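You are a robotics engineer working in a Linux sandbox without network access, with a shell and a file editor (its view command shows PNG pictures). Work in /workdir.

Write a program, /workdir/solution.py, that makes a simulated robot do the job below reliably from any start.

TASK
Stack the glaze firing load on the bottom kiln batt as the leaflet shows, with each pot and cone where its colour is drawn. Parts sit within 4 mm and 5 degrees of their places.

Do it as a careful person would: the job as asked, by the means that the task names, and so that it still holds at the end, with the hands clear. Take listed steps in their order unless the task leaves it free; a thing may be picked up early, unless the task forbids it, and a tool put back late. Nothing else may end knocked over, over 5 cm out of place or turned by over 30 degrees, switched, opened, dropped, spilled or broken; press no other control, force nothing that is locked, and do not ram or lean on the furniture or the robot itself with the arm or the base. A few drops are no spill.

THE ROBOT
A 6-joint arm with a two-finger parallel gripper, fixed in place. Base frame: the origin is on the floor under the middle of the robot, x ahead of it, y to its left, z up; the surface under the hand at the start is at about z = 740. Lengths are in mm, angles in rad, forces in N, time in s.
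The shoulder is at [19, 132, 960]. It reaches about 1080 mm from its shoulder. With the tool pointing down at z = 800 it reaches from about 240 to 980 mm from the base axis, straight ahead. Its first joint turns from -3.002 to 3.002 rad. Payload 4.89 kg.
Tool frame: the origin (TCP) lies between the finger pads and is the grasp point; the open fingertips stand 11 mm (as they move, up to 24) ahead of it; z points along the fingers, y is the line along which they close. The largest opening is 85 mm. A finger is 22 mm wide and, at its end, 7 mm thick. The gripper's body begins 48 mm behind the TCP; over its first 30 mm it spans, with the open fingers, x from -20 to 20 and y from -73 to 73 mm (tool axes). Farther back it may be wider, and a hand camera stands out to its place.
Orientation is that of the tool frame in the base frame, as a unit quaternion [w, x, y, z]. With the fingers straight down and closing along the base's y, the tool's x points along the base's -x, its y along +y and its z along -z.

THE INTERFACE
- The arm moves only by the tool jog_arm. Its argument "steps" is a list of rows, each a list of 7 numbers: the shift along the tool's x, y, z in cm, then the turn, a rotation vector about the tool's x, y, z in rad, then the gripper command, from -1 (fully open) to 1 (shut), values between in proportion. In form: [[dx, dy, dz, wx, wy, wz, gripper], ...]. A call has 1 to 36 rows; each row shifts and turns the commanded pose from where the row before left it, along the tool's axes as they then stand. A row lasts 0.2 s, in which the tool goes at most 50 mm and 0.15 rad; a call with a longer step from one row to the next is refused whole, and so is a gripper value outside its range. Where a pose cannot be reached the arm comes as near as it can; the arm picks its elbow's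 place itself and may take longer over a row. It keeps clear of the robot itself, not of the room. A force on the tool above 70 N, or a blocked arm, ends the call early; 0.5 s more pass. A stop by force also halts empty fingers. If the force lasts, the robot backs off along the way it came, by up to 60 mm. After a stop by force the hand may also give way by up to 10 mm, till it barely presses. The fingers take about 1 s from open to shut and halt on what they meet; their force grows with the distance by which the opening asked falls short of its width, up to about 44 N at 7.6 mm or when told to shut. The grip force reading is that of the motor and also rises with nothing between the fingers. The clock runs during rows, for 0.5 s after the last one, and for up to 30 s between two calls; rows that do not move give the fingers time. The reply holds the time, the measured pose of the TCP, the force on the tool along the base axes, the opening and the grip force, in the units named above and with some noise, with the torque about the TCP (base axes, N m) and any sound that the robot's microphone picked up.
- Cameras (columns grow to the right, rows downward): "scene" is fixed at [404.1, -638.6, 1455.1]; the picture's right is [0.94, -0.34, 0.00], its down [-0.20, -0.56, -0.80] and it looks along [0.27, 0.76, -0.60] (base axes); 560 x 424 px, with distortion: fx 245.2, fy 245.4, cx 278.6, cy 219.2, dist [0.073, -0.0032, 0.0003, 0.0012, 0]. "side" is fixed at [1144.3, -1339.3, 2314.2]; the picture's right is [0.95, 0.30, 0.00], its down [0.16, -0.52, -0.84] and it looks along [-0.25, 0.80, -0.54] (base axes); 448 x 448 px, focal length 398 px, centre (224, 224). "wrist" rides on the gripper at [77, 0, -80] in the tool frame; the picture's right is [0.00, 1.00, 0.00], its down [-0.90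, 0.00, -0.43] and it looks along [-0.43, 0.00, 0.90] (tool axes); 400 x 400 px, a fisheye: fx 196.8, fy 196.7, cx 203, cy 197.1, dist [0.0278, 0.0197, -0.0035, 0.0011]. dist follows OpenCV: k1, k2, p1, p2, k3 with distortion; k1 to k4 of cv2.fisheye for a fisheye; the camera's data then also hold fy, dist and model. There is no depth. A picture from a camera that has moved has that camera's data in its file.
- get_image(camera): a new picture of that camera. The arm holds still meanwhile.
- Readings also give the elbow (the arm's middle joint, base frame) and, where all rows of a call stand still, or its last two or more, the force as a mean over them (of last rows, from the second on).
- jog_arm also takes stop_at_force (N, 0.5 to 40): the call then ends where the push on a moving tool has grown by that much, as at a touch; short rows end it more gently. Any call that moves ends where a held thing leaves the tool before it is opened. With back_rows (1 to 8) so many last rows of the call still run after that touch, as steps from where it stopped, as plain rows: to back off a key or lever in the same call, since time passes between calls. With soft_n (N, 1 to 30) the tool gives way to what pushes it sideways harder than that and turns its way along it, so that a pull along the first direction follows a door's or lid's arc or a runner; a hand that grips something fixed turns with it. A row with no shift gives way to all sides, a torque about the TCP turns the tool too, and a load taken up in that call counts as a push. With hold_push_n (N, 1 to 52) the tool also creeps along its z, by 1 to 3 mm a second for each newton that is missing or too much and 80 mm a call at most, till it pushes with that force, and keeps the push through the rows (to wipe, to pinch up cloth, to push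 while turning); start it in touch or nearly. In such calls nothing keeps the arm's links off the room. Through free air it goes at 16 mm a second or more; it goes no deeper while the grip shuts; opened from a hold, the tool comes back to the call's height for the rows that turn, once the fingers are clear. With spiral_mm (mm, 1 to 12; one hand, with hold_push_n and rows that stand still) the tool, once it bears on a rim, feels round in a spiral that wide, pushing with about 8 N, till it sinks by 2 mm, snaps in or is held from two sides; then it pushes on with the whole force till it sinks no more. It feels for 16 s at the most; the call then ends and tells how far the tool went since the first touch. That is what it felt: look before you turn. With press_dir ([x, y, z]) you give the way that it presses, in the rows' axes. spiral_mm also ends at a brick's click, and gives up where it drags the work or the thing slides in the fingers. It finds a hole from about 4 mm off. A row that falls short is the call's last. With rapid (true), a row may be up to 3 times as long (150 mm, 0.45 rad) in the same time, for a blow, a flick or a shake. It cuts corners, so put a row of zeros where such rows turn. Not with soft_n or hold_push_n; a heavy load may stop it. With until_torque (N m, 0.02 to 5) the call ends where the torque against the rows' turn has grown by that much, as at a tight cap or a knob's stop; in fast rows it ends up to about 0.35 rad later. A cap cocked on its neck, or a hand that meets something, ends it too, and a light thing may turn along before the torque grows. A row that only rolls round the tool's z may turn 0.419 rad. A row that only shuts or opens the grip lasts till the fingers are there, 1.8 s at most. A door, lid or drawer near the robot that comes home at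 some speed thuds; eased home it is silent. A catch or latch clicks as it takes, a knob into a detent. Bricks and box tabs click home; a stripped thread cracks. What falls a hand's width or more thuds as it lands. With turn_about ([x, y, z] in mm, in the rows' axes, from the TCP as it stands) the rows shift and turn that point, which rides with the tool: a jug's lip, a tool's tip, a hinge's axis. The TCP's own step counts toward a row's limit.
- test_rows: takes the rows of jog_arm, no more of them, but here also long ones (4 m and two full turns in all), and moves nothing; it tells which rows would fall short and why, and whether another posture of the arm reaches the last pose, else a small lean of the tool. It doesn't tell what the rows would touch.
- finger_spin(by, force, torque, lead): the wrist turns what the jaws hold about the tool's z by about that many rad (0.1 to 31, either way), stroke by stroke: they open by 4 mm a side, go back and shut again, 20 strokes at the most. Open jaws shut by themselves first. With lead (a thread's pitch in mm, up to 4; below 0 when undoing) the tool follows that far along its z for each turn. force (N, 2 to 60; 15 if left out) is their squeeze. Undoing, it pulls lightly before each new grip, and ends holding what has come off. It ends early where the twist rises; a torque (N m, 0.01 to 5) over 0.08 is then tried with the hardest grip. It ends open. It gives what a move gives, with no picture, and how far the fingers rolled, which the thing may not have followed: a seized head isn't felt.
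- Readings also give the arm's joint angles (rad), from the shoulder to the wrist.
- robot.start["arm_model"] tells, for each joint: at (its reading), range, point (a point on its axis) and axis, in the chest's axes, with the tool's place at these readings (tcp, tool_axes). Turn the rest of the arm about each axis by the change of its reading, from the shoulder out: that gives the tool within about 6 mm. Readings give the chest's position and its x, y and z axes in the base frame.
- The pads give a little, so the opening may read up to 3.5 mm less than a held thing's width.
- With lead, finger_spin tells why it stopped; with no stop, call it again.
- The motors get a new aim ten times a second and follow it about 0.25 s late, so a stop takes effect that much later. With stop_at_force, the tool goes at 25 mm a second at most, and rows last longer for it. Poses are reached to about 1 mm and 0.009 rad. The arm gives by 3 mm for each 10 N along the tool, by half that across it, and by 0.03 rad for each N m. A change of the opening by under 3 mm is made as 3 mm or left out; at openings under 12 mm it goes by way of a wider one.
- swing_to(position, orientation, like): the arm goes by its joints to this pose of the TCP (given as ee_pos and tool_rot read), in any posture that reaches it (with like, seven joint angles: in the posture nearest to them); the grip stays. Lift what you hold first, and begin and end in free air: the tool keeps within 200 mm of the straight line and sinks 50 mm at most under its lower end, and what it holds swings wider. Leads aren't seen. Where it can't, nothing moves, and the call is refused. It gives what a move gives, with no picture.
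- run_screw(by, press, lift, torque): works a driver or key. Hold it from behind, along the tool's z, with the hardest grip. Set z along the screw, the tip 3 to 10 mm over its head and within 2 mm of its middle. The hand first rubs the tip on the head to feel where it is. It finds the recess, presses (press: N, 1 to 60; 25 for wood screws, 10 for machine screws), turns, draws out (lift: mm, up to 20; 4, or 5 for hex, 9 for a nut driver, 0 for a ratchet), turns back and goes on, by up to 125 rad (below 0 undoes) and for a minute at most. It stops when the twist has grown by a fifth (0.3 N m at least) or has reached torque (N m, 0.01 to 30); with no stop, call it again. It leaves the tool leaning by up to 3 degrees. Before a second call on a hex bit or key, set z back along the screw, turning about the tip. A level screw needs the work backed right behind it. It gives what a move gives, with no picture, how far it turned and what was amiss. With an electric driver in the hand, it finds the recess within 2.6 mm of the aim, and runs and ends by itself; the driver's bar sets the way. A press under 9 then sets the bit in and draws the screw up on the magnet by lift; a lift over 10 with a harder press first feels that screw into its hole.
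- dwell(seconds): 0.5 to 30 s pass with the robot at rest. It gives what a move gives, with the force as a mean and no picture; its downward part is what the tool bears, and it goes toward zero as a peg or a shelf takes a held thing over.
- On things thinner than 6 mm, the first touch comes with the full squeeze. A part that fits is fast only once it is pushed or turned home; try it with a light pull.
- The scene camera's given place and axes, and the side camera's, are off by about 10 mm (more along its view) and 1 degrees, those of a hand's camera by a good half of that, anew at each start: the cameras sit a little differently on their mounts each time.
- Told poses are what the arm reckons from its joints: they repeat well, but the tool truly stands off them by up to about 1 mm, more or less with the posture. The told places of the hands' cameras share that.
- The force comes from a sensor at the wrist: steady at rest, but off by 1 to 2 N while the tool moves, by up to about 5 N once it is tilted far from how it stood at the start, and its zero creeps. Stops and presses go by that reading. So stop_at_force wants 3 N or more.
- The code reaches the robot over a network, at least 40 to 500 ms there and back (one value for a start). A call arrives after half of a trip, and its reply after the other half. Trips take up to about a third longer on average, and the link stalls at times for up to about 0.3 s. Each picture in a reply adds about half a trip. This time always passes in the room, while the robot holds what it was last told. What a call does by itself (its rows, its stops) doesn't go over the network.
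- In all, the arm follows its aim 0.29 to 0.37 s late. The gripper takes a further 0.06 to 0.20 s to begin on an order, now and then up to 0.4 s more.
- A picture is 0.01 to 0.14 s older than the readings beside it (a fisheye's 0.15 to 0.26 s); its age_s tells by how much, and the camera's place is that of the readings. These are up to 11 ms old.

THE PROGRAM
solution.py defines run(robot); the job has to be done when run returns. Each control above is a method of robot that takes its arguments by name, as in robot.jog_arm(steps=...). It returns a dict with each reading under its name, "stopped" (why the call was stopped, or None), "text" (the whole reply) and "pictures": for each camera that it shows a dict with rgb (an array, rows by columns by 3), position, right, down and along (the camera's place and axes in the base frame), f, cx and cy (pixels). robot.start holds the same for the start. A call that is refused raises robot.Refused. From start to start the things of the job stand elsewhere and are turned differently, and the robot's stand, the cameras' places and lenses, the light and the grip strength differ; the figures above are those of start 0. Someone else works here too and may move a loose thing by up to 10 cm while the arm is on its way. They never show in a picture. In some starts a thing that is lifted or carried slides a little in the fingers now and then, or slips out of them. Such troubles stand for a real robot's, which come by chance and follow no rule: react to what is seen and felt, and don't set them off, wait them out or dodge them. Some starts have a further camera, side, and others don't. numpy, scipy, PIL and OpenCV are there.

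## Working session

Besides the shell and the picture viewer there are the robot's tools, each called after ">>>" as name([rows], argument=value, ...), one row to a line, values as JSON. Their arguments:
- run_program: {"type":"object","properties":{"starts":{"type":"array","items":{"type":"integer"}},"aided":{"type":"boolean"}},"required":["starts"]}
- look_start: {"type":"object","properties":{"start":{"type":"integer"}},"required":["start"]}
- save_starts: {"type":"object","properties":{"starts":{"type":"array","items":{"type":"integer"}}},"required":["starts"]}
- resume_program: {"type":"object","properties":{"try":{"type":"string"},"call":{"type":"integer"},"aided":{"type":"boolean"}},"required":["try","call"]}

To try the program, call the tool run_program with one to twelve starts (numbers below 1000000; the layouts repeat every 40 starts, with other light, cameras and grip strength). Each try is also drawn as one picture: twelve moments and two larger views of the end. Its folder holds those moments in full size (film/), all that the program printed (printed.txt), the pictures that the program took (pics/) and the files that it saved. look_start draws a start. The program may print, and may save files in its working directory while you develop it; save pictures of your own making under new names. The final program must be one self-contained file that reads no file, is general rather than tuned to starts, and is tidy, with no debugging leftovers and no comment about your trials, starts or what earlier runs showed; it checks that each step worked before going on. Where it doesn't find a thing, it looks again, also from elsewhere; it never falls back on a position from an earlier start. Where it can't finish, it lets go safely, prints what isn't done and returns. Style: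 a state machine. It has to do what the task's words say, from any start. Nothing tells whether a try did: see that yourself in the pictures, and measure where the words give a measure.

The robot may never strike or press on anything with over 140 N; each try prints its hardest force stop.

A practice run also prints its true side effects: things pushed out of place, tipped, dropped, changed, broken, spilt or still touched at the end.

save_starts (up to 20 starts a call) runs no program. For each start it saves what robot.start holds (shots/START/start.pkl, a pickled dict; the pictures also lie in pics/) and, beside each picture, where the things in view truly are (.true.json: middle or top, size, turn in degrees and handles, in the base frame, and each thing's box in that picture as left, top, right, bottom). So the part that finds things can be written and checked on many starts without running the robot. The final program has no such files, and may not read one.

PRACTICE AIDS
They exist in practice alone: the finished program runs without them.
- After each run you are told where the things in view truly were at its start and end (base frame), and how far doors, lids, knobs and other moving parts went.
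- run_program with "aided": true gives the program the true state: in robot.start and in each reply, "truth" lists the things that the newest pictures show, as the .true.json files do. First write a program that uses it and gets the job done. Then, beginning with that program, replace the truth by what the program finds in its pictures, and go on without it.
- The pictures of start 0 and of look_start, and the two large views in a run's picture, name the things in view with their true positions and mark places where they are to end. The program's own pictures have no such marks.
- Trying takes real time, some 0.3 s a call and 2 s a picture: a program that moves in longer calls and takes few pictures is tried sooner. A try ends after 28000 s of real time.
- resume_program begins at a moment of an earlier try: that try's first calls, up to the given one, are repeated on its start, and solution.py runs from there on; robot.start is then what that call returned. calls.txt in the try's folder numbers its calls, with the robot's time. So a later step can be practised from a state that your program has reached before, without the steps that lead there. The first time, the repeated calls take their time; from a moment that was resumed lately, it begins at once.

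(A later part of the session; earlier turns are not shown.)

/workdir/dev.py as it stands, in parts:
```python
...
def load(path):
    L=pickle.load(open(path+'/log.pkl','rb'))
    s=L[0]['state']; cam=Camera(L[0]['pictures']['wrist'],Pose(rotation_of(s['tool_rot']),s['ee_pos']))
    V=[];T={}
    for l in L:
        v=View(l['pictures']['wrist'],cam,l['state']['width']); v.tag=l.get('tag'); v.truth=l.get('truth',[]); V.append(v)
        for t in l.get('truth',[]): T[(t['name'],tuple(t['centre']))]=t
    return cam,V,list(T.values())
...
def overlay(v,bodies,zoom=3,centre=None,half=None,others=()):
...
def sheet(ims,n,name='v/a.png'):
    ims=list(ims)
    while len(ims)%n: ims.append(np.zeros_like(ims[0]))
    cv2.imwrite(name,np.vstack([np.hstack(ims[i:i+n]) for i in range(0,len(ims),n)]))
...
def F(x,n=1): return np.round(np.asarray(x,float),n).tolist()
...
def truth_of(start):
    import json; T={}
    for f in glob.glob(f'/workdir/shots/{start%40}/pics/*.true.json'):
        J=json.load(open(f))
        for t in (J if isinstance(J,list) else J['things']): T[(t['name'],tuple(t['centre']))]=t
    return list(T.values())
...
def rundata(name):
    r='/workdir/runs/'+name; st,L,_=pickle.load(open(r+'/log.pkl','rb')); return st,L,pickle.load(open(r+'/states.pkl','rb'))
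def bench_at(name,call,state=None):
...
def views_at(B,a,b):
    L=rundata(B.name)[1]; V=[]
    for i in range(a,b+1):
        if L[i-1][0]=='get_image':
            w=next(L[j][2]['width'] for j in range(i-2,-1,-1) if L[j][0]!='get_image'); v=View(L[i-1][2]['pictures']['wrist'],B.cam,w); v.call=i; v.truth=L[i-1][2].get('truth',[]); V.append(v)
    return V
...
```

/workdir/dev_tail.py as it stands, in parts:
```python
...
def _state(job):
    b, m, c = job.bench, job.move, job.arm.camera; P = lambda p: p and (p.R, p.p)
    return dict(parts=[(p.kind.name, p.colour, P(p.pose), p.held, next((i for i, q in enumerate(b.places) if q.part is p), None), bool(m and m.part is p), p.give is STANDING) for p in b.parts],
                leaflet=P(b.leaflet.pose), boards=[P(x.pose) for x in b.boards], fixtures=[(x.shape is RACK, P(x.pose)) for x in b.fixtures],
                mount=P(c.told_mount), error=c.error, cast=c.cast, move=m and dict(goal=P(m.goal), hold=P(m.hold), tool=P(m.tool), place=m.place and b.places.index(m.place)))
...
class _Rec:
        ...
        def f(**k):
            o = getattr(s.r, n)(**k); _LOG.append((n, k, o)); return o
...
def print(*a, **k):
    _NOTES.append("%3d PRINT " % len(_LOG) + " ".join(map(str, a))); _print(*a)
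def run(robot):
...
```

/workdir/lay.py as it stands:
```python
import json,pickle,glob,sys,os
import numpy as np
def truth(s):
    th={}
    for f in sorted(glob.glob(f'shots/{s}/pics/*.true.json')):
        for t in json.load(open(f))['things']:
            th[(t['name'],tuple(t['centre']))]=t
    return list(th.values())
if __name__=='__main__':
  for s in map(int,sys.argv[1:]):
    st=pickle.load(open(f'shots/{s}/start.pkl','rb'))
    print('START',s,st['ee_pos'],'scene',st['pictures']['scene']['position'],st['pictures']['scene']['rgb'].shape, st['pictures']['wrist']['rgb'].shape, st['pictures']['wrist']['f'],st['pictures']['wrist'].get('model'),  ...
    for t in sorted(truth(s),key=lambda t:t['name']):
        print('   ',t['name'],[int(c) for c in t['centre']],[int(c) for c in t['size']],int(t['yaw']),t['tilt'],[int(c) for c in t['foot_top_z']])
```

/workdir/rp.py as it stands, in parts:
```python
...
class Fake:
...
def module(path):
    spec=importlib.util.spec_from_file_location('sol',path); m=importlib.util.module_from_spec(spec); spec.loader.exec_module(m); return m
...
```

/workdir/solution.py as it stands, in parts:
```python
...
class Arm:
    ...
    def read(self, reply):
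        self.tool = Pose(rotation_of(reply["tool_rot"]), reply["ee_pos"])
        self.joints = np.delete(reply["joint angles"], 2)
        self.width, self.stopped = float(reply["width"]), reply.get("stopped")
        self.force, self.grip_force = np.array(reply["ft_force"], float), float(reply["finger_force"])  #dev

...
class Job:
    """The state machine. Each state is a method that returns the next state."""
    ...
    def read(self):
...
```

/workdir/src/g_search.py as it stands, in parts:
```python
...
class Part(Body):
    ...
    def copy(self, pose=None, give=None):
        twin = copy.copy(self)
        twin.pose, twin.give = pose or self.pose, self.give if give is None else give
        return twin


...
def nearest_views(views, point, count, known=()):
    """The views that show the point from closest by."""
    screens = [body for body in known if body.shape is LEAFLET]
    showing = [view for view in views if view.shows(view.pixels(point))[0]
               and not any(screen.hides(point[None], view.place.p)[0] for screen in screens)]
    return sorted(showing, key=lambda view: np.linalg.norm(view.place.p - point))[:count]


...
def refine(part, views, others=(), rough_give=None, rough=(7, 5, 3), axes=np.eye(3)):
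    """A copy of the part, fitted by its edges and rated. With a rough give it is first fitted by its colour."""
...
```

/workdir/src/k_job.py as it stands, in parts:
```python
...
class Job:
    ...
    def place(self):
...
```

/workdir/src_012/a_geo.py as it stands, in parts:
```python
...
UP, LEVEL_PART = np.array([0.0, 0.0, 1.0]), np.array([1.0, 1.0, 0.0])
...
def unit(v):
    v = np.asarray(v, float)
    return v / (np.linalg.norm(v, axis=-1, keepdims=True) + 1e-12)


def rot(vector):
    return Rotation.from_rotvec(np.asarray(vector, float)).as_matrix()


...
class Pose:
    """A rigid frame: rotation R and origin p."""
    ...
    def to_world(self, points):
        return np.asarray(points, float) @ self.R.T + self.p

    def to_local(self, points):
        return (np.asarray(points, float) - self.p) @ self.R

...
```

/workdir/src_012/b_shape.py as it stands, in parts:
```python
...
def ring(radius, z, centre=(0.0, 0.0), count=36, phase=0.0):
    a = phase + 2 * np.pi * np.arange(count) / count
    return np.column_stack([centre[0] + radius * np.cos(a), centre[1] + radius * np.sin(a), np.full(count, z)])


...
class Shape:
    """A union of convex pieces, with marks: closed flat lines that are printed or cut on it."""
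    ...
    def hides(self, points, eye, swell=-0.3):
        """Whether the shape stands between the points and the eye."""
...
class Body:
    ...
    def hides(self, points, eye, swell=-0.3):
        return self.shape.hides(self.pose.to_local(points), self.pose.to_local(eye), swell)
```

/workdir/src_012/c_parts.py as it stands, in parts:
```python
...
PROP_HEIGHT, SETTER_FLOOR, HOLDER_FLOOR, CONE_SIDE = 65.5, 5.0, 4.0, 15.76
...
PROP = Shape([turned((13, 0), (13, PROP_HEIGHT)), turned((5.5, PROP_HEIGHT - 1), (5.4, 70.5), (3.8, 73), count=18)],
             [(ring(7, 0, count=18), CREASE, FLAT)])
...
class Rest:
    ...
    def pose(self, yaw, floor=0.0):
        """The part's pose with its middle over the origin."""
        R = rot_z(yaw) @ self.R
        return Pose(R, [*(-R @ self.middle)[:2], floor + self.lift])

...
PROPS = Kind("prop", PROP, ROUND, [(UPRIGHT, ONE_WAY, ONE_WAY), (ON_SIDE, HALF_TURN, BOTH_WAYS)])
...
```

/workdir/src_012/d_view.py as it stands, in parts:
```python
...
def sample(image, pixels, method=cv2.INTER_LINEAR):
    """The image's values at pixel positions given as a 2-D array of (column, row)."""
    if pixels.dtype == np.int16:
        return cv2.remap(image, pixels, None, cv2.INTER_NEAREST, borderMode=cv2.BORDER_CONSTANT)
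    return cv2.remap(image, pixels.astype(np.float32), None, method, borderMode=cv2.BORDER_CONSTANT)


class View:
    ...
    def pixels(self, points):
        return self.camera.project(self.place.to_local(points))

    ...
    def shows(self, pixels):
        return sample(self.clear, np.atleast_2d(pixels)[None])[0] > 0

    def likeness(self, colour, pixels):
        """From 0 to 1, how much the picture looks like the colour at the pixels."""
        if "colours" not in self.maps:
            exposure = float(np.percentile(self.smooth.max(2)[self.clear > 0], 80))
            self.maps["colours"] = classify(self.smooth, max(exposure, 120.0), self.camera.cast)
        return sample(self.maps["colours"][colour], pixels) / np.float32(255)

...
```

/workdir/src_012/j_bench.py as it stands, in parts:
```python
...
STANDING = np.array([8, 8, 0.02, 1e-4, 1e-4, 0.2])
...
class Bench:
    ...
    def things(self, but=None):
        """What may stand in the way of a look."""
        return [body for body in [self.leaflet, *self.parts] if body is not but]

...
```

```bash
cd /workdir && export OMP_NUM_THREADS=1 OPENBLAS_NUM_THREADS=1 && sed -n 112,131p runs/013_start62/notes.txt | cut -c1-200; cat > t.py <<'E'
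from dev import *
B=bench_at('013_start62',50)
V=views_at(B,1,170)
p=[q for q in B.parts if q.kind is PROPS and q.pose.tilt>1][0]
near=nearest_views(V,p.centre,12)
print([(v.call,F(np.linalg.norm(v.place.p-p.centre),0)) for v in near])
ims=[]
for v in near:
    d=np.linalg.norm(v.place.p-p.centre)
    a=overlay(v,[],5,p.centre,36); b=overlay(v,[p],5,p.centre,36)
    cv2.putText(a,str(v.call),(5,20),0,.7,(255,255,0),2)
    ims+=[a,b]
sheet(ims[:16],4)
E
python t.py
```

```text
110  816 track batt <-0.0 0.1 -0.0 y-0.0 t0.0> 0.79 224
110  816 check <0.5 -0.3 -0.0 y-179.0 t0.0> 0.47 96
110  816 == CHOOSE
110  819 plan step 3: yellow pot at [0.0, -36.0] on the batt <728.3 -346.3 749.0 y155.8 t0.0> 0.61 (39 12 0.00 7.00 0.00 [-0.66 0.82 1.32 2.14 1.57 -1.02])
110  819 == LOCATE
112  831 locate [0.22 0.02 0.00] 0.63 0.95 112 (0.99 0.00 0.89 0.99)
112  831 == SEEK
118  856 recheck yellow pot <728.6 -347.0 748.7 y-166.8 t0.6> 0.46 347
118  856 found yellow pot <728.4 -346.7 749.0 y-174.5 t0.0> 0.45 True
118  857 recheck pink pot <749.5 -260.0 748.9 y55.9 t4.5> 0.00 304
118  857 recheck green pot <742.7 -192.8 749.0 y32.4 t0.8> 0.44 327
118  857 recheck white prop <617.0 -404.8 746.4 y-46.9 t84.7> 0.49 120
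118  858 candidates pink pot (<801.3 -327.9 748.4 y7.7 t0.8> 0.51 0.90) (<801.2 -327.9 748.5 y-0.4 t0.8> 0.51 0.90)
118  858 found pink pot <801.6 -327.6 749.0 y5.2 t0.0> 0.45 True
118  860 candidates green pot (<742.7 -192.9 749.1 y25.1 t0.9> 0.53 0.84) (<746.2 -188.1 791.9 y12.5 t168.4> 0.28 0.66) (<742.7 -192.9 749.0 y42.6 t0.9> 0.53 0.84) (<742.7 -192.8 748.9 y20.1 t0.9> 0.5
118  860 found green pot <742.8 -192.4 749.0 y24.1 t0.0> 0.44 True
118  863 outline prop 13 (0.23 <572.0 -448.6 753.0 y135.0 t90.0>) (0.21 <615.8 -401.8 749.0 y0.0 t0.0>) (0.21 <563.2 -435.1 753.0 y120.0 t90.0>) (0.17 <615.8 -341.3 753.0 y0.0 t90.0>)
118  863 candidates white prop (<617.0 -404.7 746.7 y-47.3 t84.9> 0.60 0.82) (<611.7 -409.1 747.7 y-45.4 t96.2> 0.28 0.70) (<578.9 -439.3 749.5 y133.0 t80.0> 0.31 0.69) (<617.0 -404.8 746.4 y-46.9 t84
118  863 found white prop <568.9 -448.6 753.6 y132.4 t93.9> 0.35 False
118  863 == CHOOSE
[(167, 178.0), (112, 211.0), (114, 243.0), (33, 272.0), (86, 273.0), (120, 278.0), (29, 331.0), (27, 337.0), (99, 348.0), (25, 417.0), (3, 501.0), (31, 502.0)]
```

View /workdir/v/a.png

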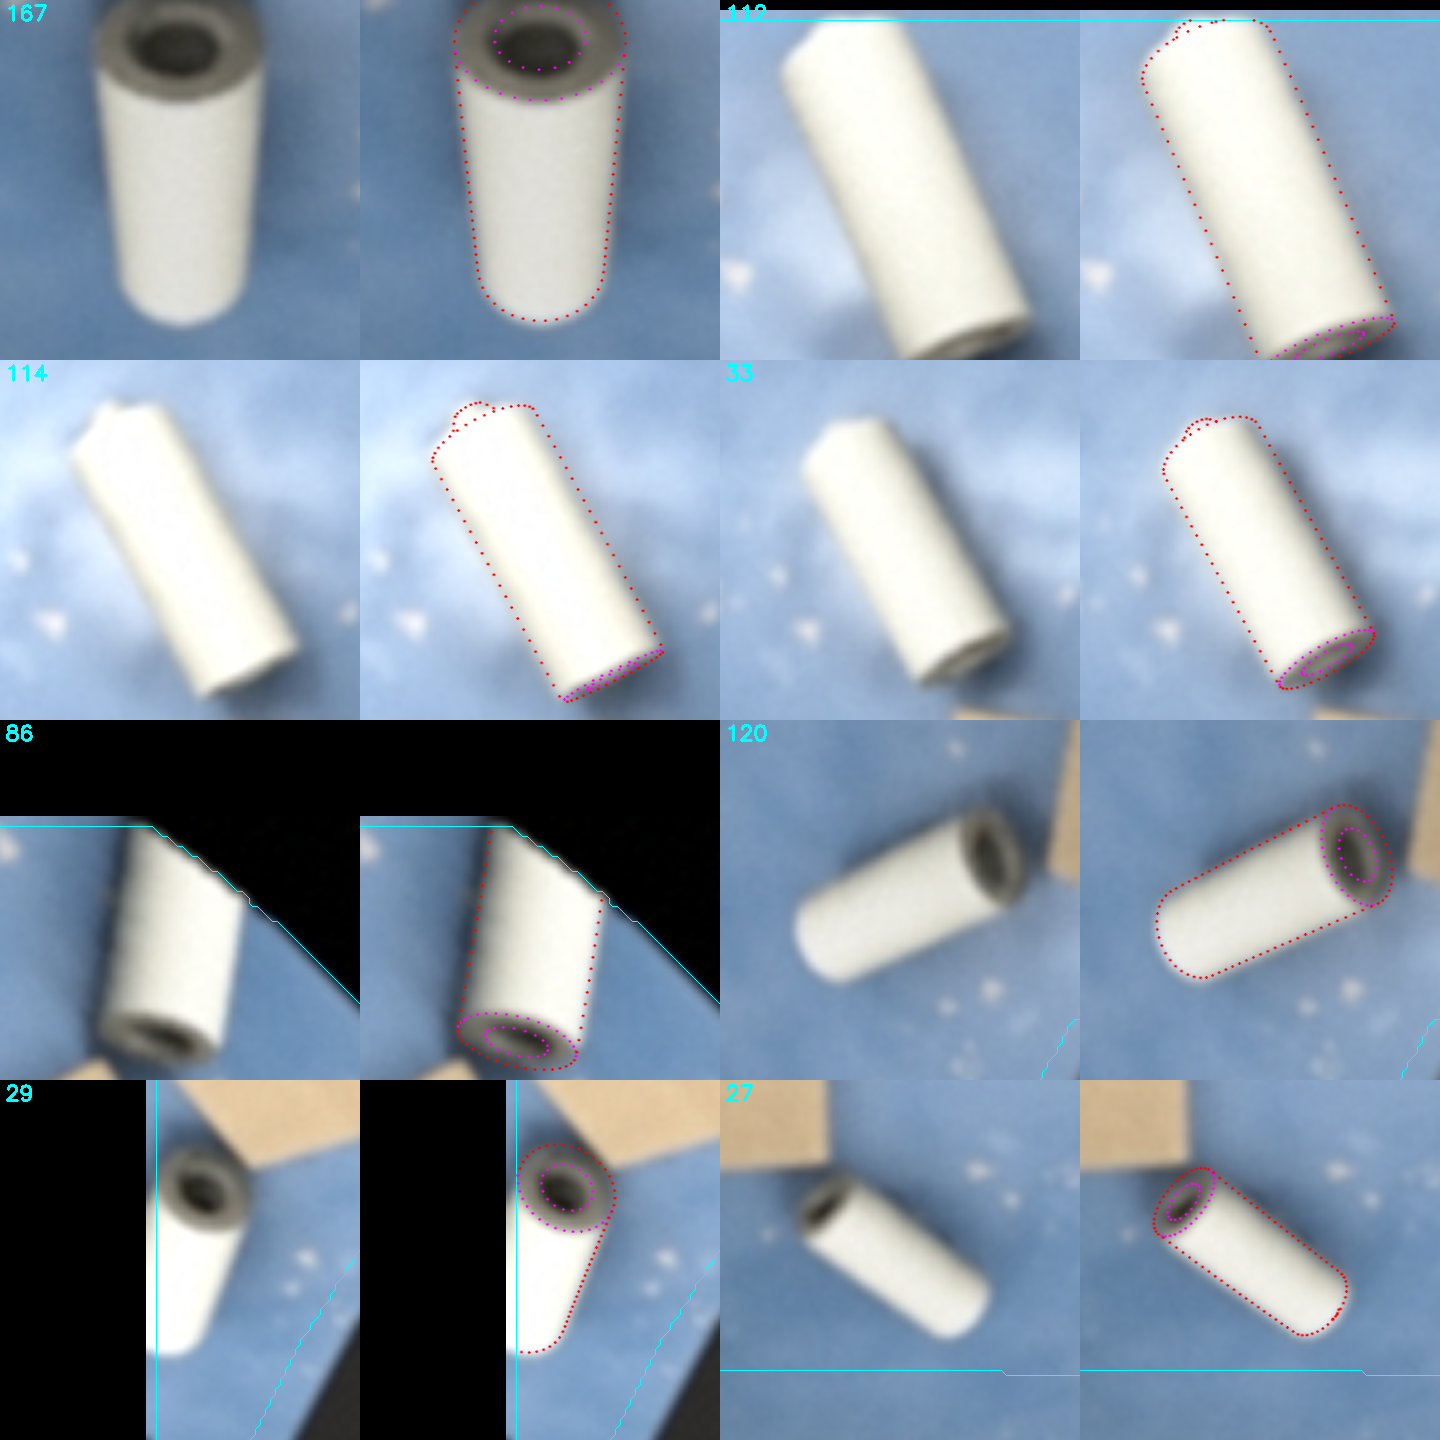

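```bash
cd /workdir && export OMP_NUM_THREADS=1 OPENBLAS_NUM_THREADS=1 && ls runs/01[0-3]_start{5,9,13,22,27,29,62}/*.pkl 2>/dev/null; cat mkstates.py; cat rp.py; cat dev_tail.py
```

```text
runs/010_start29/log.pkl
runs/011_start13/log.pkl
runs/011_start13/states.pkl
runs/011_start22/log.pkl
runs/011_start22/states.pkl
runs/011_start27/log.pkl
runs/011_start9/log.pkl
runs/012_start13/log.pkl
runs/012_start13/states.pkl
runs/012_start5/log.pkl
runs/012_start5/states.pkl
runs/012_start9/log.pkl
runs/012_start9/states.pkl
runs/013_start62/log.pkl
runs/013_start62/states.pkl
import sys,pickle,rp,re
tail=open('/workdir/dev_tail.py').read(); code=tail[tail.index('def _state(job)'):tail.index('def note(')]
for name in sys.argv[1:]:
    r='/workdir/runs/'+name; st,L,_=pickle.load(open(r+'/log.pkl','rb')); m=rp.module(r+'/solution.py'); exec(code,vars(m)); S=[]
    def note(*a):
        if a[0]=='==' and job.bench: S.append((len(m._LOG),a[1],m._state(job)))
    m.note=note; m.snap=lambda *a,**k:None; m.print=lambda *a:None
    job=m.Job(m._Rec(rp.Fake(st,L,10**9)))
    try: job.run()
    except rp.Stop: pass
    pickle.dump(S,open(r+'/states.pkl','wb')); print(name,len(m._LOG),len(L),flush=True)
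"""Replay a recorded try with the solution.py that made it (or the current one), stopping at a call."""
import sys,pickle,glob,os,types,importlib.util
os.environ['LOUD']=os.environ.get('LOUD','')
import numpy as np,cv2
np.set_printoptions(suppress=True,linewidth=200)
class Stop(Exception): pass
class Fake:
    class Refused(Exception): pass
    def __init__(s,start,log,upto): s.start,s.log,s.i,s.upto=start,log,0,upto
    def __getattr__(s,n):
        def f(**k):
            if s.i>=min(s.upto,len(s.log)): raise Stop
            m,kk,o=s.log[s.i]; s.i+=1
            if m!=n: print('diverged at',s.i); raise Stop
            return o
        return f
def module(path):
    spec=importlib.util.spec_from_file_location('sol',path); m=importlib.util.module_from_spec(spec); spec.loader.exec_module(m); return m
def replay(name,upto=10**9,own=True):
    r=glob.glob('/workdir/runs/'+name)[0]; st,L,_=pickle.load(open(r+'/log.pkl','rb'))
    m=module(r+'/solution.py' if own else '/workdir/solution.py')
    job=m.JOB=m.Job(m._Rec(Fake(st,L,upto)))
    try: job.run()
    except Stop: pass
    return m,job,L

import pickle, time, os, traceback
_T0 = time.time(); _SN = []; _LOG = []
def _f(x):
    if isinstance(x, Pose):
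        return "<%.1f %.1f %.1f y%.1f t%.1f>" % (*x.p, np.degrees(x.yaw), np.degrees(x.tilt))
    if isinstance(x, (bool, np.bool_)): return str(bool(x))
    if isinstance(x, (float, np.floating)): return "%.2f" % x
    if isinstance(x, np.ndarray): return "[" + " ".join(_f(v) for v in x) + "]"
    if isinstance(x, (tuple, list)): return "(" + " ".join(_f(v) for v in x) + ")"
    return str(x)
_NOTES = []; _STATES = []
def _state(job):
    b, m, c = job.bench, job.move, job.arm.camera; P = lambda p: p and (p.R, p.p)
    return dict(parts=[(p.kind.name, p.colour, P(p.pose), p.held, next((i for i, q in enumerate(b.places) if q.part is p), None), bool(m and m.part is p), p.give is STANDING) for p in b.parts],
                leaflet=P(b.leaflet.pose), boards=[P(x.pose) for x in b.boards], fixtures=[(x.shape is RACK, P(x.pose)) for x in b.fixtures],
                mount=P(c.told_mount), error=c.error, cast=c.cast, move=m and dict(goal=P(m.goal), hold=P(m.hold), tool=P(m.tool), place=m.place and b.places.index(m.place)))
def note(*a):
    _NOTES.append("%3d %4.0f " % (len(_LOG), time.time() - _T0) + " ".join(_f(x) for x in a))
    if a[0] == "==" and JOB.bench: _STATES.append((len(_LOG), a[1], _state(JOB)))
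    if os.environ.get("LOUD"): print(_NOTES[-1], flush=True)
def snap(view, bodies, others, zoom=2):
    im = cv2.resize(view.rgb.astype(np.uint8)[:, :, ::-1], None, fx=zoom, fy=zoom, interpolation=cv2.INTER_CUBIC).copy()
    for b in bodies:
        _, px, _, k = visible_contour(b, view, in_the_way(others, b, view.place.p))
        for p, kk in zip((px + .5) * zoom - .5, k):
            cv2.circle(im, tuple((p * 16).round().astype(int)), 12, [(0, 0, 255), (255, 0, 255), (0, 200, 0)][kk], -1, cv2.LINE_AA, 4)
    _SN.append(("s%03d" % len(_LOG), cv2.imencode(".jpg", im, [1, 88])[1]))
class _Rec:
    def __init__(s, r): s.r, s.start, s.Refused = r, r.start, r.Refused
    def __getattr__(s, n):
        def f(**k):
            o = getattr(s.r, n)(**k); _LOG.append((n, k, o)); return o
        return f
_print = print
def print(*a, **k):
    _NOTES.append("%3d PRINT " % len(_LOG) + " ".join(map(str, a))); _print(*a)
def run(robot):
    global JOB
    try:
        JOB = Job(_Rec(robot)); JOB.run()
    except Exception as e:
        if type(e).__name__ == "Stop": raise
        print(traceback.format_exc()[-600:])
    finally:
        if not os.environ.get("LOUD"):
            open("notes.txt", "w").write("\n".join(_NOTES) + "\n")
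            pickle.dump((robot.start, _LOG, _SN), open("log.pkl", "wb")); pickle.dump(_STATES, open("states.pkl", "wb"))
            _print("calls", len(_LOG), "real", round(time.time() - _T0), "cpu", round(time.process_time()))
```

```bash
cd /workdir && export OMP_NUM_THREADS=1 OPENBLAS_NUM_THREADS=1 && ls -la runs/012_start{13,5,9}/*.pkl runs/011_start{13,22}/*.pkl; cat > t.py <<'E'
from dev import *
FLIP=Pose(rot((np.pi,0,0)),(0,0,PROP_HEIGHT))
def dark(p,v):
    # the end that faces the eye: middle against rim
    eye=p.pose.to_local(v.place.p); z=0 if eye[2]<30 else PROP_HEIGHT
    c=abs(unit(eye-[0,0,z])[2])*(1 if (eye[2]<0 or eye[2]>PROP_HEIGHT) else -1)
    pi=v.pixels(p.pose.to_world(np.vstack([ring(r,z,count=8) for r in (1.5,3.5)]))); po=v.pixels(p.pose.to_world(ring(10,z,count=16)))
    if not (v.shows(pi).all() and v.shows(po).all()): return None
    a,b=sample(v.smooth,pi[None])[0].mean(1),sample(v.smooth,po[None])[0].mean(1)
    return ('sock' if z==0 else 'spig',round(c,2),round(float(a.mean()/np.median(b)),2))
for name in ['013_start62','012_start13','012_start5','012_start9','011_start22','011_start13']:
    try: S=rundata(name)[2]
    except Exception as e: print(name,e); continue
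    c=[s[0] for s in S if s[1]=='CHOOSE'][0]
    B=bench_at(name,c); V=views_at(B,1,260)
    ps=[q for q in B.parts if q.kind is PROPS and q.pose.tilt>1]
    if not ps: print(name,'none'); continue
    p=ps[0]; print(name,F(p.centre),[t['centre'] for t in truth_of(int(name.split('t')[-1])) if 'prop' in t['name'] and t['tilt']>45])
    for v in sorted(nearest_views(V,p.centre,14),key=lambda v:v.call):
        d=np.linalg.norm(v.place.p-p.centre)
        if d>420: continue
        a=refine(p.copy(give=STANDING),[v],B.things(p)); b=refine(p.copy(p.pose@FLIP,STANDING),[v],B.things(p))
        print('  ',v.call,round(d),'true %.2f %d m%.2f flip %.2f %d m%.2f'%(a.support,a.seen,a.match,b.support,b.seen,b.match),dark(a,v))
E
python t.py
```

```text
-rw-r--r-- 1 agent agent 114962735 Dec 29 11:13 runs/011_start13/log.pkl
-rw-r--r-- 1 agent agent    238615 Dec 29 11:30 runs/011_start13/states.pkl
-rw-r--r-- 1 agent agent  98150414 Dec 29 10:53 runs/011_start22/log.pkl
-rw-r--r-- 1 agent agent    184544 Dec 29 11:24 runs/011_start22/states.pkl
-rw-r--r-- 1 agent agent  52221748 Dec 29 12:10 runs/012_start13/log.pkl
-rw-r--r-- 1 agent agent         0 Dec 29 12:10 runs/012_start13/states.pkl
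-rw-r--r-- 1 agent agent  48816120 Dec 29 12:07 runs/012_start5/log.pkl
-rw-r--r-- 1 agent agent         0 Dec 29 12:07 runs/012_start5/states.pkl
-rw-r--r-- 1 agent agent  51630315 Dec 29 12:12 runs/012_start9/log.pkl
-rw-r--r-- 1 agent agent         0 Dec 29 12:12 runs/012_start9/states.pkl
013_start62 [590.3, -426.9, 753.0] [[590.0, -427.0, 753.0]]
   25 417 true 0.40 113 m0.94 flip 0.43 115 m0.89 ('sock', np.float64(0.71), 0.46)
   27 337 true 0.55 119 m0.92 flip 0.47 119 m0.90 ('sock', np.float64(0.48), 0.61)
   29 331 true 0.60 85 m0.91 flip 0.59 97 m0.83 ('sock', np.float64(0.8), 0.55)
   33 272 true 0.45 124 m0.95 flip 0.41 117 m0.91 ('sock', np.float64(0.27), 0.98)
   86 273 true 0.49 86 m0.90 flip 0.46 88 m0.91 ('sock', np.float64(0.42), 0.7)
   99 348 true 0.53 78 m0.91 flip 0.55 90 m0.83 ('sock', np.float64(0.77), 0.63)
   112 211 true 0.54 122 m0.93 flip 0.54 114 m0.91 ('sock', np.float64(0.21), 0.99)
   114 243 true 0.44 118 m0.85 flip 0.37 108 m0.80 ('sock', np.float64(0.1), 1.08)
   120 278 true 0.54 115 m0.96 flip 0.51 122 m0.93 ('sock', np.float64(0.6), 0.74)
   167 178 true 0.64 114 m0.98 flip 0.60 124 m0.95 ('sock', np.float64(0.71), 0.52)
012_start13 Ran out of input
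012_start5 Ran out of input
012_start9 Ran out of input
011_start22 [590.2, -425.9, 753.9] [[590.0, -427.0, 753.0]]
   25 419 true 0.52 116 m0.91 flip 0.51 120 m0.86 ('sock', np.float64(0.68), 0.48)
   27 334 true 0.58 120 m0.90 flip 0.58 119 m0.89 ('sock', np.float64(0.47), 0.64)
   29 377 true 0.72 115 m0.92 flip 0.72 126 m0.86 ('sock', np.float64(0.83), 0.42)
   33 303 true 0.60 123 m0.95 flip 0.57 119 m0.91 ('sock', np.float64(0.36), 1.01)
   103 368 true 0.74 115 m0.91 flip 0.72 127 m0.84 ('sock', np.float64(0.82), 0.41)
   117 210 true 0.57 93 m0.88 flip 0.57 95 m0.88 ('sock', np.float64(0.29), 0.97)
   166 180 true 0.65 112 m0.96 flip 0.55 118 m0.92 ('spig', np.float64(0.22), 1.2)
   216 343 true 0.07 116 m-0.05 flip 0.08 125 m-0.08 ('sock', np.float64(0.77), 1.0)
011_start13 [852.6, 462.1, 753.3] [[852.0, 462.0, 753.0]]
   27 387 true 0.76 115 m0.94 flip 0.69 127 m0.91 ('sock', np.float64(0.81), 0.93)
   33 340 true 0.71 122 m0.97 flip 0.61 112 m0.89 ('sock', np.float64(0.19), 0.59)
   89 358 true 0.64 115 m0.91 flip 0.60 123 m0.87 ('sock', np.float64(0.62), 0.37)
   117 372 true 0.72 70 m0.95 flip 0.61 82 m0.91 None
   146 193 true 0.77 51 m0.86 flip 0.81 41 m0.87 None
   163 199 true 0.81 108 m0.94 flip 0.74 118 m0.91 ('spig', np.float64(0.05), 1.13)
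   172 252 true 0.22 100 m-0.23 flip 0.28 119 m-0.24 ('spig', np.float64(0.01), 1.0)
   174 250 true 0.09 115 m-0.11 flip 0.13 120 m-0.18 ('sock', np.float64(0.49), 0.99)
   176 250 true 0.14 119 m0.34 flip 0.15 117 m0.28 ('sock', np.float64(0.41), 0.84)
   178 169 true 0.06 115 m-0.08 flip 0.07 117 m-0.12 ('sock', np.float64(0.35), 0.99)
   192 350 true 0.08 116 m-0.03 flip 0.09 125 m-0.06 ('sock', np.float64(0.74), 1.01)
   232 257 true 0.02 115 m0.00 flip 0.06 120 m-0.07 ('sock', np.float64(0.57), 1.0)
```

```bash
cd /workdir && export OMP_NUM_THREADS=1 OPENBLAS_NUM_THREADS=1 && cat > mkstates.py <<'E'
import sys,pickle,rp,re
tail=open('/workdir/dev_tail.py').read(); code=tail[tail.index('def _state(job)'):tail.index('def note(')]
upto=int(sys.argv[1])
for name in sys.argv[2:]:
    r='/workdir/runs/'+name; st,L,_=pickle.load(open(r+'/log.pkl','rb')); m=rp.module(r+'/solution.py'); exec(code,vars(m)); S=[]
    def note(*a):
        if a[0]=='==' and job.bench: S.append((len(m._LOG),a[1],m._state(job)))
    m.note=note; m.snap=lambda *a,**k:None; m.print=lambda *a:None
    job=m.Job(m._Rec(rp.Fake(st,L,upto)))
    try: job.run()
    except rp.Stop: pass
    pickle.dump(S,open(r+'/states.pkl','wb')); print(name,len(m._LOG),len(L),flush=True)
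E
(time python mkstates.py 50 012_start13 012_start5 012_start9) & (python mkstates.py 50 011_start27 011_start9 010_start29); wait
```

```text
011_start27 50 334
012_start13 50 320
011_start9 50 687
012_start5 50 301
010_start29 50 331
012_start9 50 323
real	2m10.923s
user	2m8.602s
sys	0m0.468s
```

```bash
cd /workdir && export OMP_NUM_THREADS=1 OPENBLAS_NUM_THREADS=1 && cat > t.py <<'E'
from dev import *
FLIP=Pose(rot((np.pi,0,0)),(0,0,PROP_HEIGHT))
def spig(pose,v):
    up=pose.R[2]; side=np.cross(up,UP)
    def pts(r,zs,ws): return np.array([[0,0,z]+r*unit(up+w*side) for z in zs for w in ws])
    sp=pts(5.4,(68,69.5,70.5),(-.6,0,.6)); fl=pts(13,(20,30,45),(-.6,0,.6))
    w=pose.to_world(sp); keep=v.shows(v.pixels(w))&~Shape([PROP.pieces[0]]).hides(sp,pose.to_local(v.place.p),1.0)
    if keep.sum()<3: return None
    b=sample(v.smooth,v.pixels(w)[None])[0][keep]; f=np.median(sample(v.smooth,v.pixels(pose.to_world(fl))[None])[0],0)
    return (int(keep.sum()),round(float(v.likeness('white',v.pixels(w)[None])[0][keep].mean()),2),round(float(np.median(b[:,0])/f[0]),2))
ims=[]
for name in ['013_start62','012_start13','012_start5','012_start9','011_start22','011_start13','011_start27','011_start9','010_start29']:
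    S=rundata(name)[2]
    c=[s[0] for s in S if s[1]=='CHOOSE'][0]
    B=bench_at(name,c); V=views_at(B,1,200)
    ps=[q for q in B.parts if q.kind is PROPS and q.pose.tilt>1]
    if not ps: print(name,'none'); continue
    p=ps[0]; print(name,F(p.centre),[t['centre'] for t in truth_of(int(name.split('t')[-1])) if 'prop' in t['name'] and t['tilt']>45])
    for v in sorted(nearest_views(V,p.centre,14),key=lambda v:v.call):
        d=np.linalg.norm(v.place.p-p.centre)
        if d>400: continue
        a=refine(p.copy(give=STANDING),[v],B.things(p))
        if a.score<.3: continue
        c=unit(v.place.p-a.centre)@a.pose.R[:,2]
        print('  ',v.call,round(d),'c %.2f'%c,'true',spig(a.pose,v),'flip',spig(a.pose@FLIP,v))
        if c>.2 or d<200:
            im=overlay(v,[],4,a.centre,45); cv2.putText(im,name[4:]+' '+str(v.call),(5,20),0,.7,(255,255,0),2); ims.append(im)
sheet(ims[:20],5)
E
python t.py
```

```text
013_start62 [590.3, -426.9, 753.0] [[590.0, -427.0, 753.0]]
   27 337 c -0.56 true None flip (9, 0.14, 0.33)
   29 331 c -0.84 true None flip (9, 0.05, 0.2)
   33 272 c -0.40 true None flip (9, 0.44, 0.43)
   86 273 c -0.53 true None flip (9, 0.15, 0.47)
   99 348 c -0.81 true None flip (9, 0.06, inf)
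   112 211 c -0.37 true None flip (9, 0.15, 0.27)
   114 243 c -0.25 true (3, 0.91, 0.91) flip (9, 0.15, 0.32)
   120 278 c -0.68 true None flip (9, 0.3, 0.34)
   167 178 c -0.80 true None flip (9, 0.03, 0.23)
012_start13 [852.8, 462.2, 753.0] [[852.0, 462.0, 753.0]]
   27 387 c -0.85 true None flip (9, 0.01, 0.18)
   33 341 c -0.31 true None flip (9, 0.1, 0.51)
   86 370 c -0.69 true None flip (9, 0.01, 0.13)
   112 378 c -0.86 true None flip (9, 0.01, 0.11)
   142 197 c -0.10 true (6, 0.99, 0.97) flip None
   159 199 c 0.19 true (9, 0.99, 0.96) flip (3, 0.02, 0.21)
012_start5 [578.4, -131.3, 753.0] [[578.0, -130.0, 753.0]]
   25 262 c -0.30 true None flip (9, 0.16, 0.67)
   31 366 c -0.74 true None flip (9, 0.02, 0.22)
   33 242 c -0.16 true (6, 0.97, 0.8) flip (9, 0.0, 0.31)
   35 388 c -0.79 true None flip (9, 0.01, 0.13)
   73 228 c -0.44 true None flip (9, 0.03, 0.3)
   112 269 c -0.35 true None flip (9, 0.18, 0.55)
   125 275 c 0.17 true (9, 0.99, 0.87) flip None
   140 233 c -0.29 true None flip (9, 0.02, 0.31)
   155 204 c -0.09 true (6, 0.99, 0.86) flip (9, 0.0, 0.28)
012_start9 [602.9, -101.4, 753.0] [[603.0, -101.0, 753.0]]
   25 198 c -0.11 true (6, 0.99, 0.86) flip None
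   31 324 c -0.67 true None flip (9, 0.01, 0.1)
   33 242 c 0.14 true (9, 0.99, 0.93) flip (6, 0.12, 0.74)
   35 300 c -0.34 true None flip (9, 0.5, 0.49)
   86 281 c -0.54 true None flip (9, 0.02, 0.23)
   112 280 c -0.69 true None flip (9, 0.02, 0.16)
   143 218 c 0.33 true (9, 0.95, 0.81) flip None
   158 198 c 0.13 true (9, 0.99, 1.05) flip (4, 0.08, 0.74)
011_start22 [590.2, -425.9, 753.9] [[590.0, -427.0, 753.0]]
   27 334 c -0.55 true None flip (9, 0.35, 0.42)
   29 377 c -0.86 true None flip (9, 0.02, 0.19)
   33 303 c -0.47 true None flip (9, 0.65, 0.5)
   103 368 c -0.85 true None flip (9, 0.02, 0.18)
   117 210 c -0.45 true None flip (9, 0.32, 0.47)
   166 180 c 0.37 true (9, 0.98, 0.64) flip None
011_start13 [852.6, 462.1, 753.3] [[852.0, 462.0, 753.0]]
   27 387 c -0.84 true None flip (9, 0.03, 0.21)
   33 340 c -0.30 true None flip (9, 0.1, 0.51)
   89 358 c -0.68 true None flip (9, 0.01, 0.16)
   117 372 c -0.85 true None flip (9, 0.0, 0.08)
   146 193 c -0.00 true (8, 0.99, inf) flip None
   163 199 c 0.19 true (9, 0.99, 0.97) flip (3, 0.07, 0.26)
011_start27 [581.9, -389.9, 753.1] [[582.0, -391.0, 753.0]]
   26 339 c -0.25 true None flip None
   28 328 c -0.57 true None flip (9, 0.01, 0.27)
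   30 314 c -0.72 true None flip (9, 0.03, 0.17)
   34 271 c 0.01 true (9, 0.97, 0.97) flip (8, 0.1, 0.53)
   118 221 c -0.38 true None flip (9, 0.05, 0.31)
   132 359 c -0.73 true None flip None
   162 277 c 0.54 true (9, 0.99, 0.86) flip None
   180 201 c 0.30 true (9, 0.99, 0.78) flip None
011_start9 [602.8, -101.4, 752.6] [[603.0, -101.0, 753.0]]
   25 199 c -0.11 true (6, 0.99, 0.89) flip None
   31 325 c -0.66 true None flip (9, 0.02, 0.13)
   33 241 c 0.14 true (9, 0.99, 0.92) flip (6, 0.1, 0.75)
   35 302 c -0.33 true None flip (9, 0.59, 0.51)
   89 301 c -0.55 true None flip (9, 0.01, 0.21)
   96 323 c -0.42 true None flip (9, 0.17, 0.34)
   98 310 c -0.64 true None flip (9, 0.01, 0.16)
   116 315 c -0.78 true None flip (9, 0.01, 0.13)
   130 290 c -0.41 true None flip (9, 0.22, 0.34)
   162 237 c 0.43 true (9, 0.84, 0.73) flip None
   178 194 c 0.31 true (9, 0.99, 0.99) flip None
010_start29 [573.3, -67.3, 752.6] [[573.0, -67.0, 753.0]]
   25 236 c -0.32 true None flip (9, 0.09, 0.48)
   33 257 c -0.21 true (5, 0.75, 0.6) flip (9, 0.19, 0.5)
   89 331 c -0.68 true None flip (9, 0.05, 0.23)
   103 256 c -0.44 true None flip (9, 0.02, 0.31)
   146 287 c -0.50 true None flip (4, 0.06, 31.75)
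   148 262 c 0.06 true (9, 0.75, 0.71) flip (6, 0.07, 0.53)
   164 196 c 0.18 true (9, 0.97, 0.79) flip (3, 0.29, 0.48)/workdir/t.py:10: RuntimeWarning: divide by zero encountered in scalar divide
  return (int(keep.sum()),round(float(v.likeness('white',v.pixels(w)[None])[0][keep].mean()),2),round(float(np.median(b[:,0])/f[0]),2))
```

```bash
cd /workdir && export OMP_NUM_THREADS=1 OPENBLAS_NUM_THREADS=1 && sed -n 281,293p runs/013_start62/notes.txt | cut -c1-200; cat > t.py <<'E'
from dev import *
B=bench_at('013_start62',309)
V=views_at(B,285,322)
p=[q for q in B.parts if q.kind is PROPS and q.pose.tilt>1][0]
near=nearest_views(V,p.centre,8)
ims=[]
for v in near:
    b=overlay(v,[p],3,p.centre,60)
    cv2.putText(b,str(v.call),(5,20),0,.7,(255,255,0),2)
    ims+=[b]
sheet(ims[:8],4)
E
python t.py
```

```text
308 1991 found white prop <587.9 457.0 765.2 y-86.0 t97.3> 0.63 False
308 1993 candidates grey cone (<852.4 296.1 750.4 y-31.2 t0.3> 0.53 0.90) (<853.0 296.0 750.2 y-32.8 t0.8> 0.50 0.88)
308 1993 found grey cone <852.3 296.0 749.0 y-30.6 t0.0> 0.45 True
308 1993 == CHOOSE
308 1996 plan step 4: white prop at [0.0, 58.0] on the batt <587.9 457.0 765.2 y-86.0 t97.3> 2.23 (48 5 0.00 7.00 0.70 [0.77 0.95 1.98 3.81 2.14 -2.72])
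308 1996 == LOCATE
310 2022 locate [1.54 5.14 -0.01] 0.45 0.01 100 (0.58)
310 2022 == PICK
313 2043 gripped <-0.0 0.0 0.2 y-0.1 t0.5> [-0.80 3.30 2.20] 19.30 0.10
313 PRINT pick: the fingers shut to 19 mm on the prop
313 2043 == RECOVER
315 2055 == SEEK
321 2083 recheck white prop <577.3 461.6 754.3 y-85.0 t96.9> 0.10 339
```

View /workdir/v/a.png

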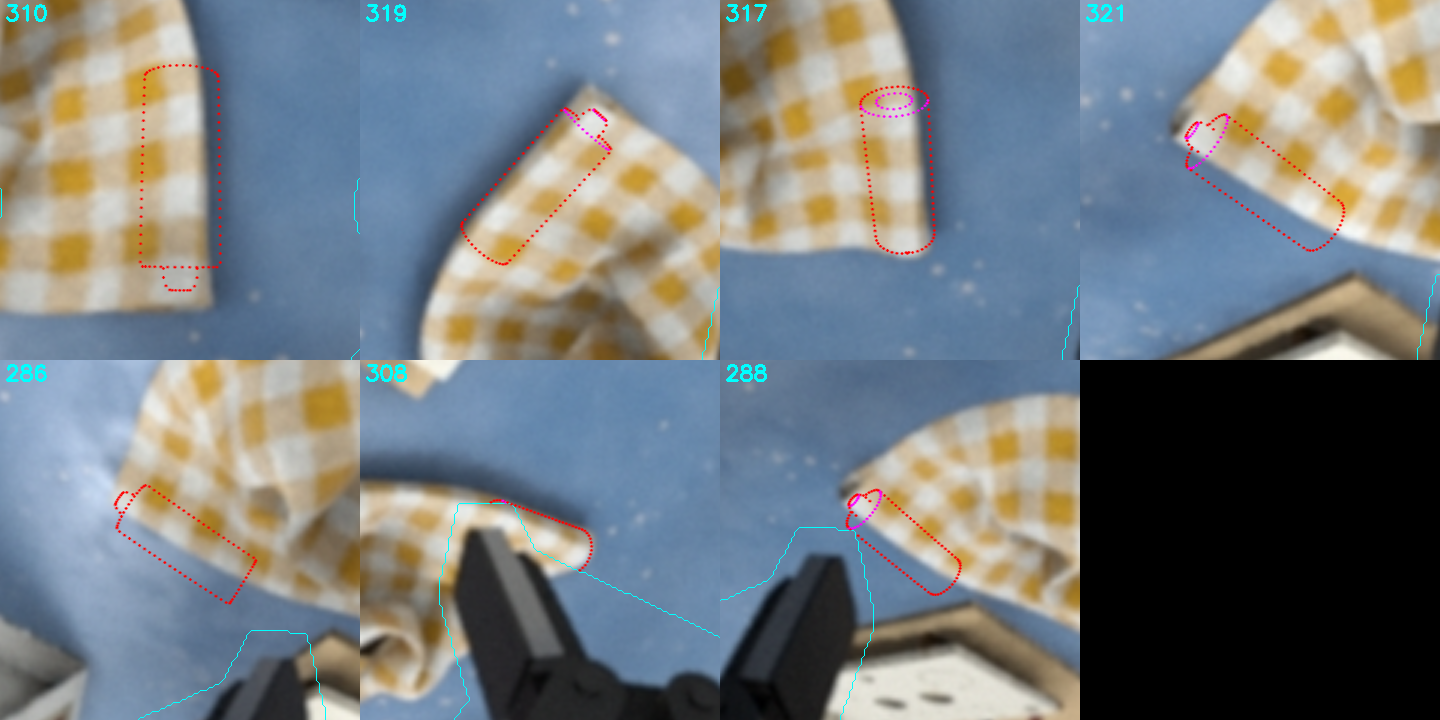

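```bash
cd /workdir && cat runs/01[23]_*/notes.txt | grep " locate " | sed 's/\[[^]]*\]//' | awk '{print $4,$5,$6}' | sort -k2 -n | head -24; echo; cat runs/01[23]_*/notes.txt | grep -c " locate "; cat t_far.py; cat t_gap.py; cat t_lean.py; grep -n "39 mm" -B12 -A22 runs/013_start51/notes.txt | cut -c1-200
```

```text
0.42 -0.02 89
0.45 0.01 100
0.76 0.66 72
0.76 0.73 96
0.59 0.74 139
0.68 0.74 143
0.71 0.76 112
0.65 0.77 109
0.68 0.77 140
0.31 0.78 126
0.62 0.78 125
0.66 0.78 127
0.66 0.78 139
0.74 0.78 95
0.60 0.80 126
0.74 0.81 93
0.59 0.82 128
0.62 0.82 125
0.77 0.82 95
0.49 0.83 128
0.71 0.83 112
0.73 0.83 105
0.73 0.83 219
0.76 0.83 128

274
from dev import *
from lay import truth
import re
def leaflet_of(s):
    for f in sorted(glob.glob('runs/*_start*/notes.txt'),reverse=True):
        if int(f.split('start')[1].split('/')[0])%40==s:
            m=[l for l in open(f) if ' plates ' in l]
            if m:
                x=re.findall(r'<([-\d.]+) ([-\d.]+) [-\d.]+ y([-\d.]+)',m[-1])
                if len(x)>2: return tuple(map(float,x[2])),True
    T=truth(s); sh=named(T,'shelf')[0]['centre']; b=named(T,'batt')[0]['centre']
    return (sh[0]-152,sh[1]-270,88),False
def step7(s):
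    T=truth(s); lp,known=leaflet_of(s)
    L=Body(LEAFLET,Pose(rot_z(np.radians(lp[2]))@rot([LEAFLET_SLOPE,0,0]),[lp[0],lp[1],743.5]))
    batt=Part(BATTS,'white',tpose(named(T,'batt')[0]),STANDING); shp=tpose(named(T,'shelf')[0])
    B=Bench([batt],L); B.places=places_for(['blue','yellow','teal','pink','green'],['red','white','grey'])
    for pl in B.places:
        if pl.step<7:
            p=Part(pl.kind,pl.colour,B.goal(pl),STANDING); B.parts.append(p); B.fill(pl,p)
    h=named(T,'holder')[0]; H=Part(HOLDERS,'terracotta',flat_pose(*h['centre'][:2],BOARD_Z,np.radians(h['yaw'])),STANDING); B.parts.append(H)
    c=[t for t in named(T,'firing cone')]; P=[flat_pose(*t['centre'][:2],BOARD_Z,np.radians(t['yaw']))@flat_pose(0,2.25,0) for t in c]
    if len(P)==2: P.append(between(P[0],P[1],.5))
    for p,col in zip(P,['red','white','grey']): B.parts.append(Part(CONES,col,p,STANDING))
    B.add_rack(); B.fixtures.append(Body(BATTENS,shp))
    B.boards=[Body(BOARD,Pose(shp.R,[*shp.p[:2],TABLE_Z])@flat_pose(0,-85,0)),Body(BOARD,flat_pose(*B.area.to_world((-290,-220,0))[:2],TABLE_Z,shp.yaw))]
    return B,H,known
def aside(B,H):
    others=B.obstacles(H); goals=[(0.0,p) for p in B.resting_poses(H)[:4]]
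    c,g,t,_=plan_move(H,goals,grips_for(HOLDERS)+rough_grips_for(HOLDERS),others)
    return c,g and (g.sort[0].place,round(np.degrees(g.sort[1])),round(g.opening))
if __name__=='__main__':
  for s in map(int,sys.argv[1:]):
    t0=time.time(); B,H,known=step7(s); o=[s,known]
    for k in range(3):
        c=plan_move(H,[(0.0,B.goal(B.places[-4]))],grips_for(HOLDERS),B.obstacles(H))[0]; o+=['direct',round(c,1)]
        if c<np.inf: break
        c,g=aside(B,H); o+=['aside',round(c,1),g]
        d,hook,tool,goal=plan_drag(H,B.obstacles(H)); o+=['drag',round(d,1),tool and (round(180-np.degrees(tool.tilt)),F(hook.spot),round(np.linalg.norm(goal.to_world(hook.spot)-H.pose.to_world(hook.spot))))]
        if c<np.inf or tool is None: break
        H.pose=goal
    print(*o,round(time.time()-t0),'s',flush=True)
from t_far import *
for r in sys.argv[1:]:
    r=r.rstrip('/'); 
    if not os.path.exists(r+'/log.pkl'): continue
    m=[l for l in open(r+'/notes.txt') if ' plates ' in l]; x=re.findall(r'<([-\d.]+) ([-\d.]+) [-\d.]+ y([-\d.]+)',m[-1]); lp=tuple(map(float,x[2]))
    L=Body(LEAFLET,Pose(rot_z(np.radians(lp[2]))@rot([LEAFLET_SLOPE,0,0]),[lp[0],lp[1],743.5])); room=Room([L])
    st,Lg,_=pickle.load(open(r+'/log.pkl','rb')); out=[]
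    for i,(n,k,o) in enumerate(Lg):
        if n=='jog_arm':
            q=np.delete(o['joint angles'],2); c,rad=arm_balls(q); d=room.tree.query(c)[0]; j=np.argmin(d-rad); out.append((round(d[j]-rad[j],1),i+1,int(j),round(d[j],1),q[1],(o['stopped'] or '')[:50]))
    print(r,*sorted(out)[:4],sep='\n   ')
import pickle,sys,os,re,collections
C=collections.Counter()
for r in sys.argv[1:]:
    if not os.path.exists(r+'/log.pkl'): continue
    st,L,*_=pickle.load(open(r+'/log.pkl','rb'))
    for i,(n,k,o) in enumerate(L):
        for l in o['text'].split('\n'):
            if not l.startswith(('chest','joint','ee_','tool_','width','finger','clock','ft_','torque','elbow','mean force','hardest press')):
                key=re.sub(r'[-\d.]+','N',l)[:110]; C[key]+=1
                if 'leant' in l or 'sound' in l or 'thud' in l: print(r,i+1,l)
for k,v in C.most_common(): print(v,k)
231-211 1335 track shelf <0.2 -0.4 0.0 y-0.0 t0.0> 0.76 388
232-212 1347 touch True [0.27 -1.09 0.46] [1.20 -0.90 1.50]
233-212 1347 == RELEASE
234-214 1355 == CHECK
235-215 1356 track shelf <0.1 -0.1 0.0 y-0.0 t0.0> 0.84 417
236-215 1356 check <0.0 0.6 0.0 y179.0 t0.0> 0.69 109
237-215 1356 == CHOOSE
238-215 1363 plan step 6: pink pot at [-66.0, 36.0] on the shelf <822.5 -173.0 749.0 y77.8 t0.0> 0.69 (39 12 0.00 7.00 0.14 [-0.39 0.83 1.34 2.31 1.58 0.08])
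239-215 1363 == LOCATE
240-217 1374 locate [0.18 0.07 0.00] 0.68 0.95 114 (0.98)
241-217 1374 == PICK
242-220 1384 gripped <0.8 -0.4 -0.1 y0.1 t0.3> [0.20 -1.10 0.50] 39.20 0.00
243:220 PRINT pick: the fingers shut to 39 mm on the pot
244-220 1384 == RECOVER
245-222 1389 == SEEK
246-228 1415 recheck pink pot <821.7 -171.4 749.4 y78.0 t2.4> 0.00 349
247-228 1416 candidates pink pot (<898.8 -170.4 748.8 y5.6 t0.5> 0.70 0.93) (<881.1 -161.0 767.2 y64.2 t79.6> 0.31 0.74)
248-228 1416 found pink pot <898.8 -170.1 749.0 y6.9 t0.0> 0.64 True
249-228 1416 == CHOOSE
250-228 1420 plan step 6: pink pot at [-66.0, 36.0] on the shelf <898.8 -170.1 749.0 y6.9 t0.0> 0.70 (39 12 0.00 7.00 0.14 [-0.37 0.99 1.02 2.15 1.54 -0.22])
251-228 1420 == LOCATE
252-230 1435 locate [0.31 0.14 -0.00] 0.76 0.96 116 (0.99)
253-230 1435 == PICK
254-233 1449 gripped <0.1 0.5 -0.8 y0.3 t0.3> [-0.50 -1.10 1.10] 45.70 28.90
255-235 1457 == CARRY
256-236 1467 == PLACE
257-237 1471 in hand True [0.03 0.11 -0.05] 0.27 0.61 91 45.70
258-237 1472 track shelf <0.1 0.2 0.0 y0.1 t0.0> 0.79 397
259-238 1484 touch True [-0.26 0.25 0.28] [-0.40 -0.40 1.20]
260-238 1484 == RELEASE
261-240 1490 == CHECK
262-241 1493 track shelf <-0.0 0.1 0.0 y0.0 t0.0> 0.84 395
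263-241 1493 check <-0.3 0.3 0.0 y119.7 t0.0> 0.64 115
264-241 1493 == CHOOSE
265-241 1493 plan step 7: terracotta holder at [0.0, -48.0] on the shelf <918.6 447.2 749.0 y117.2 t0.0> inf None
```

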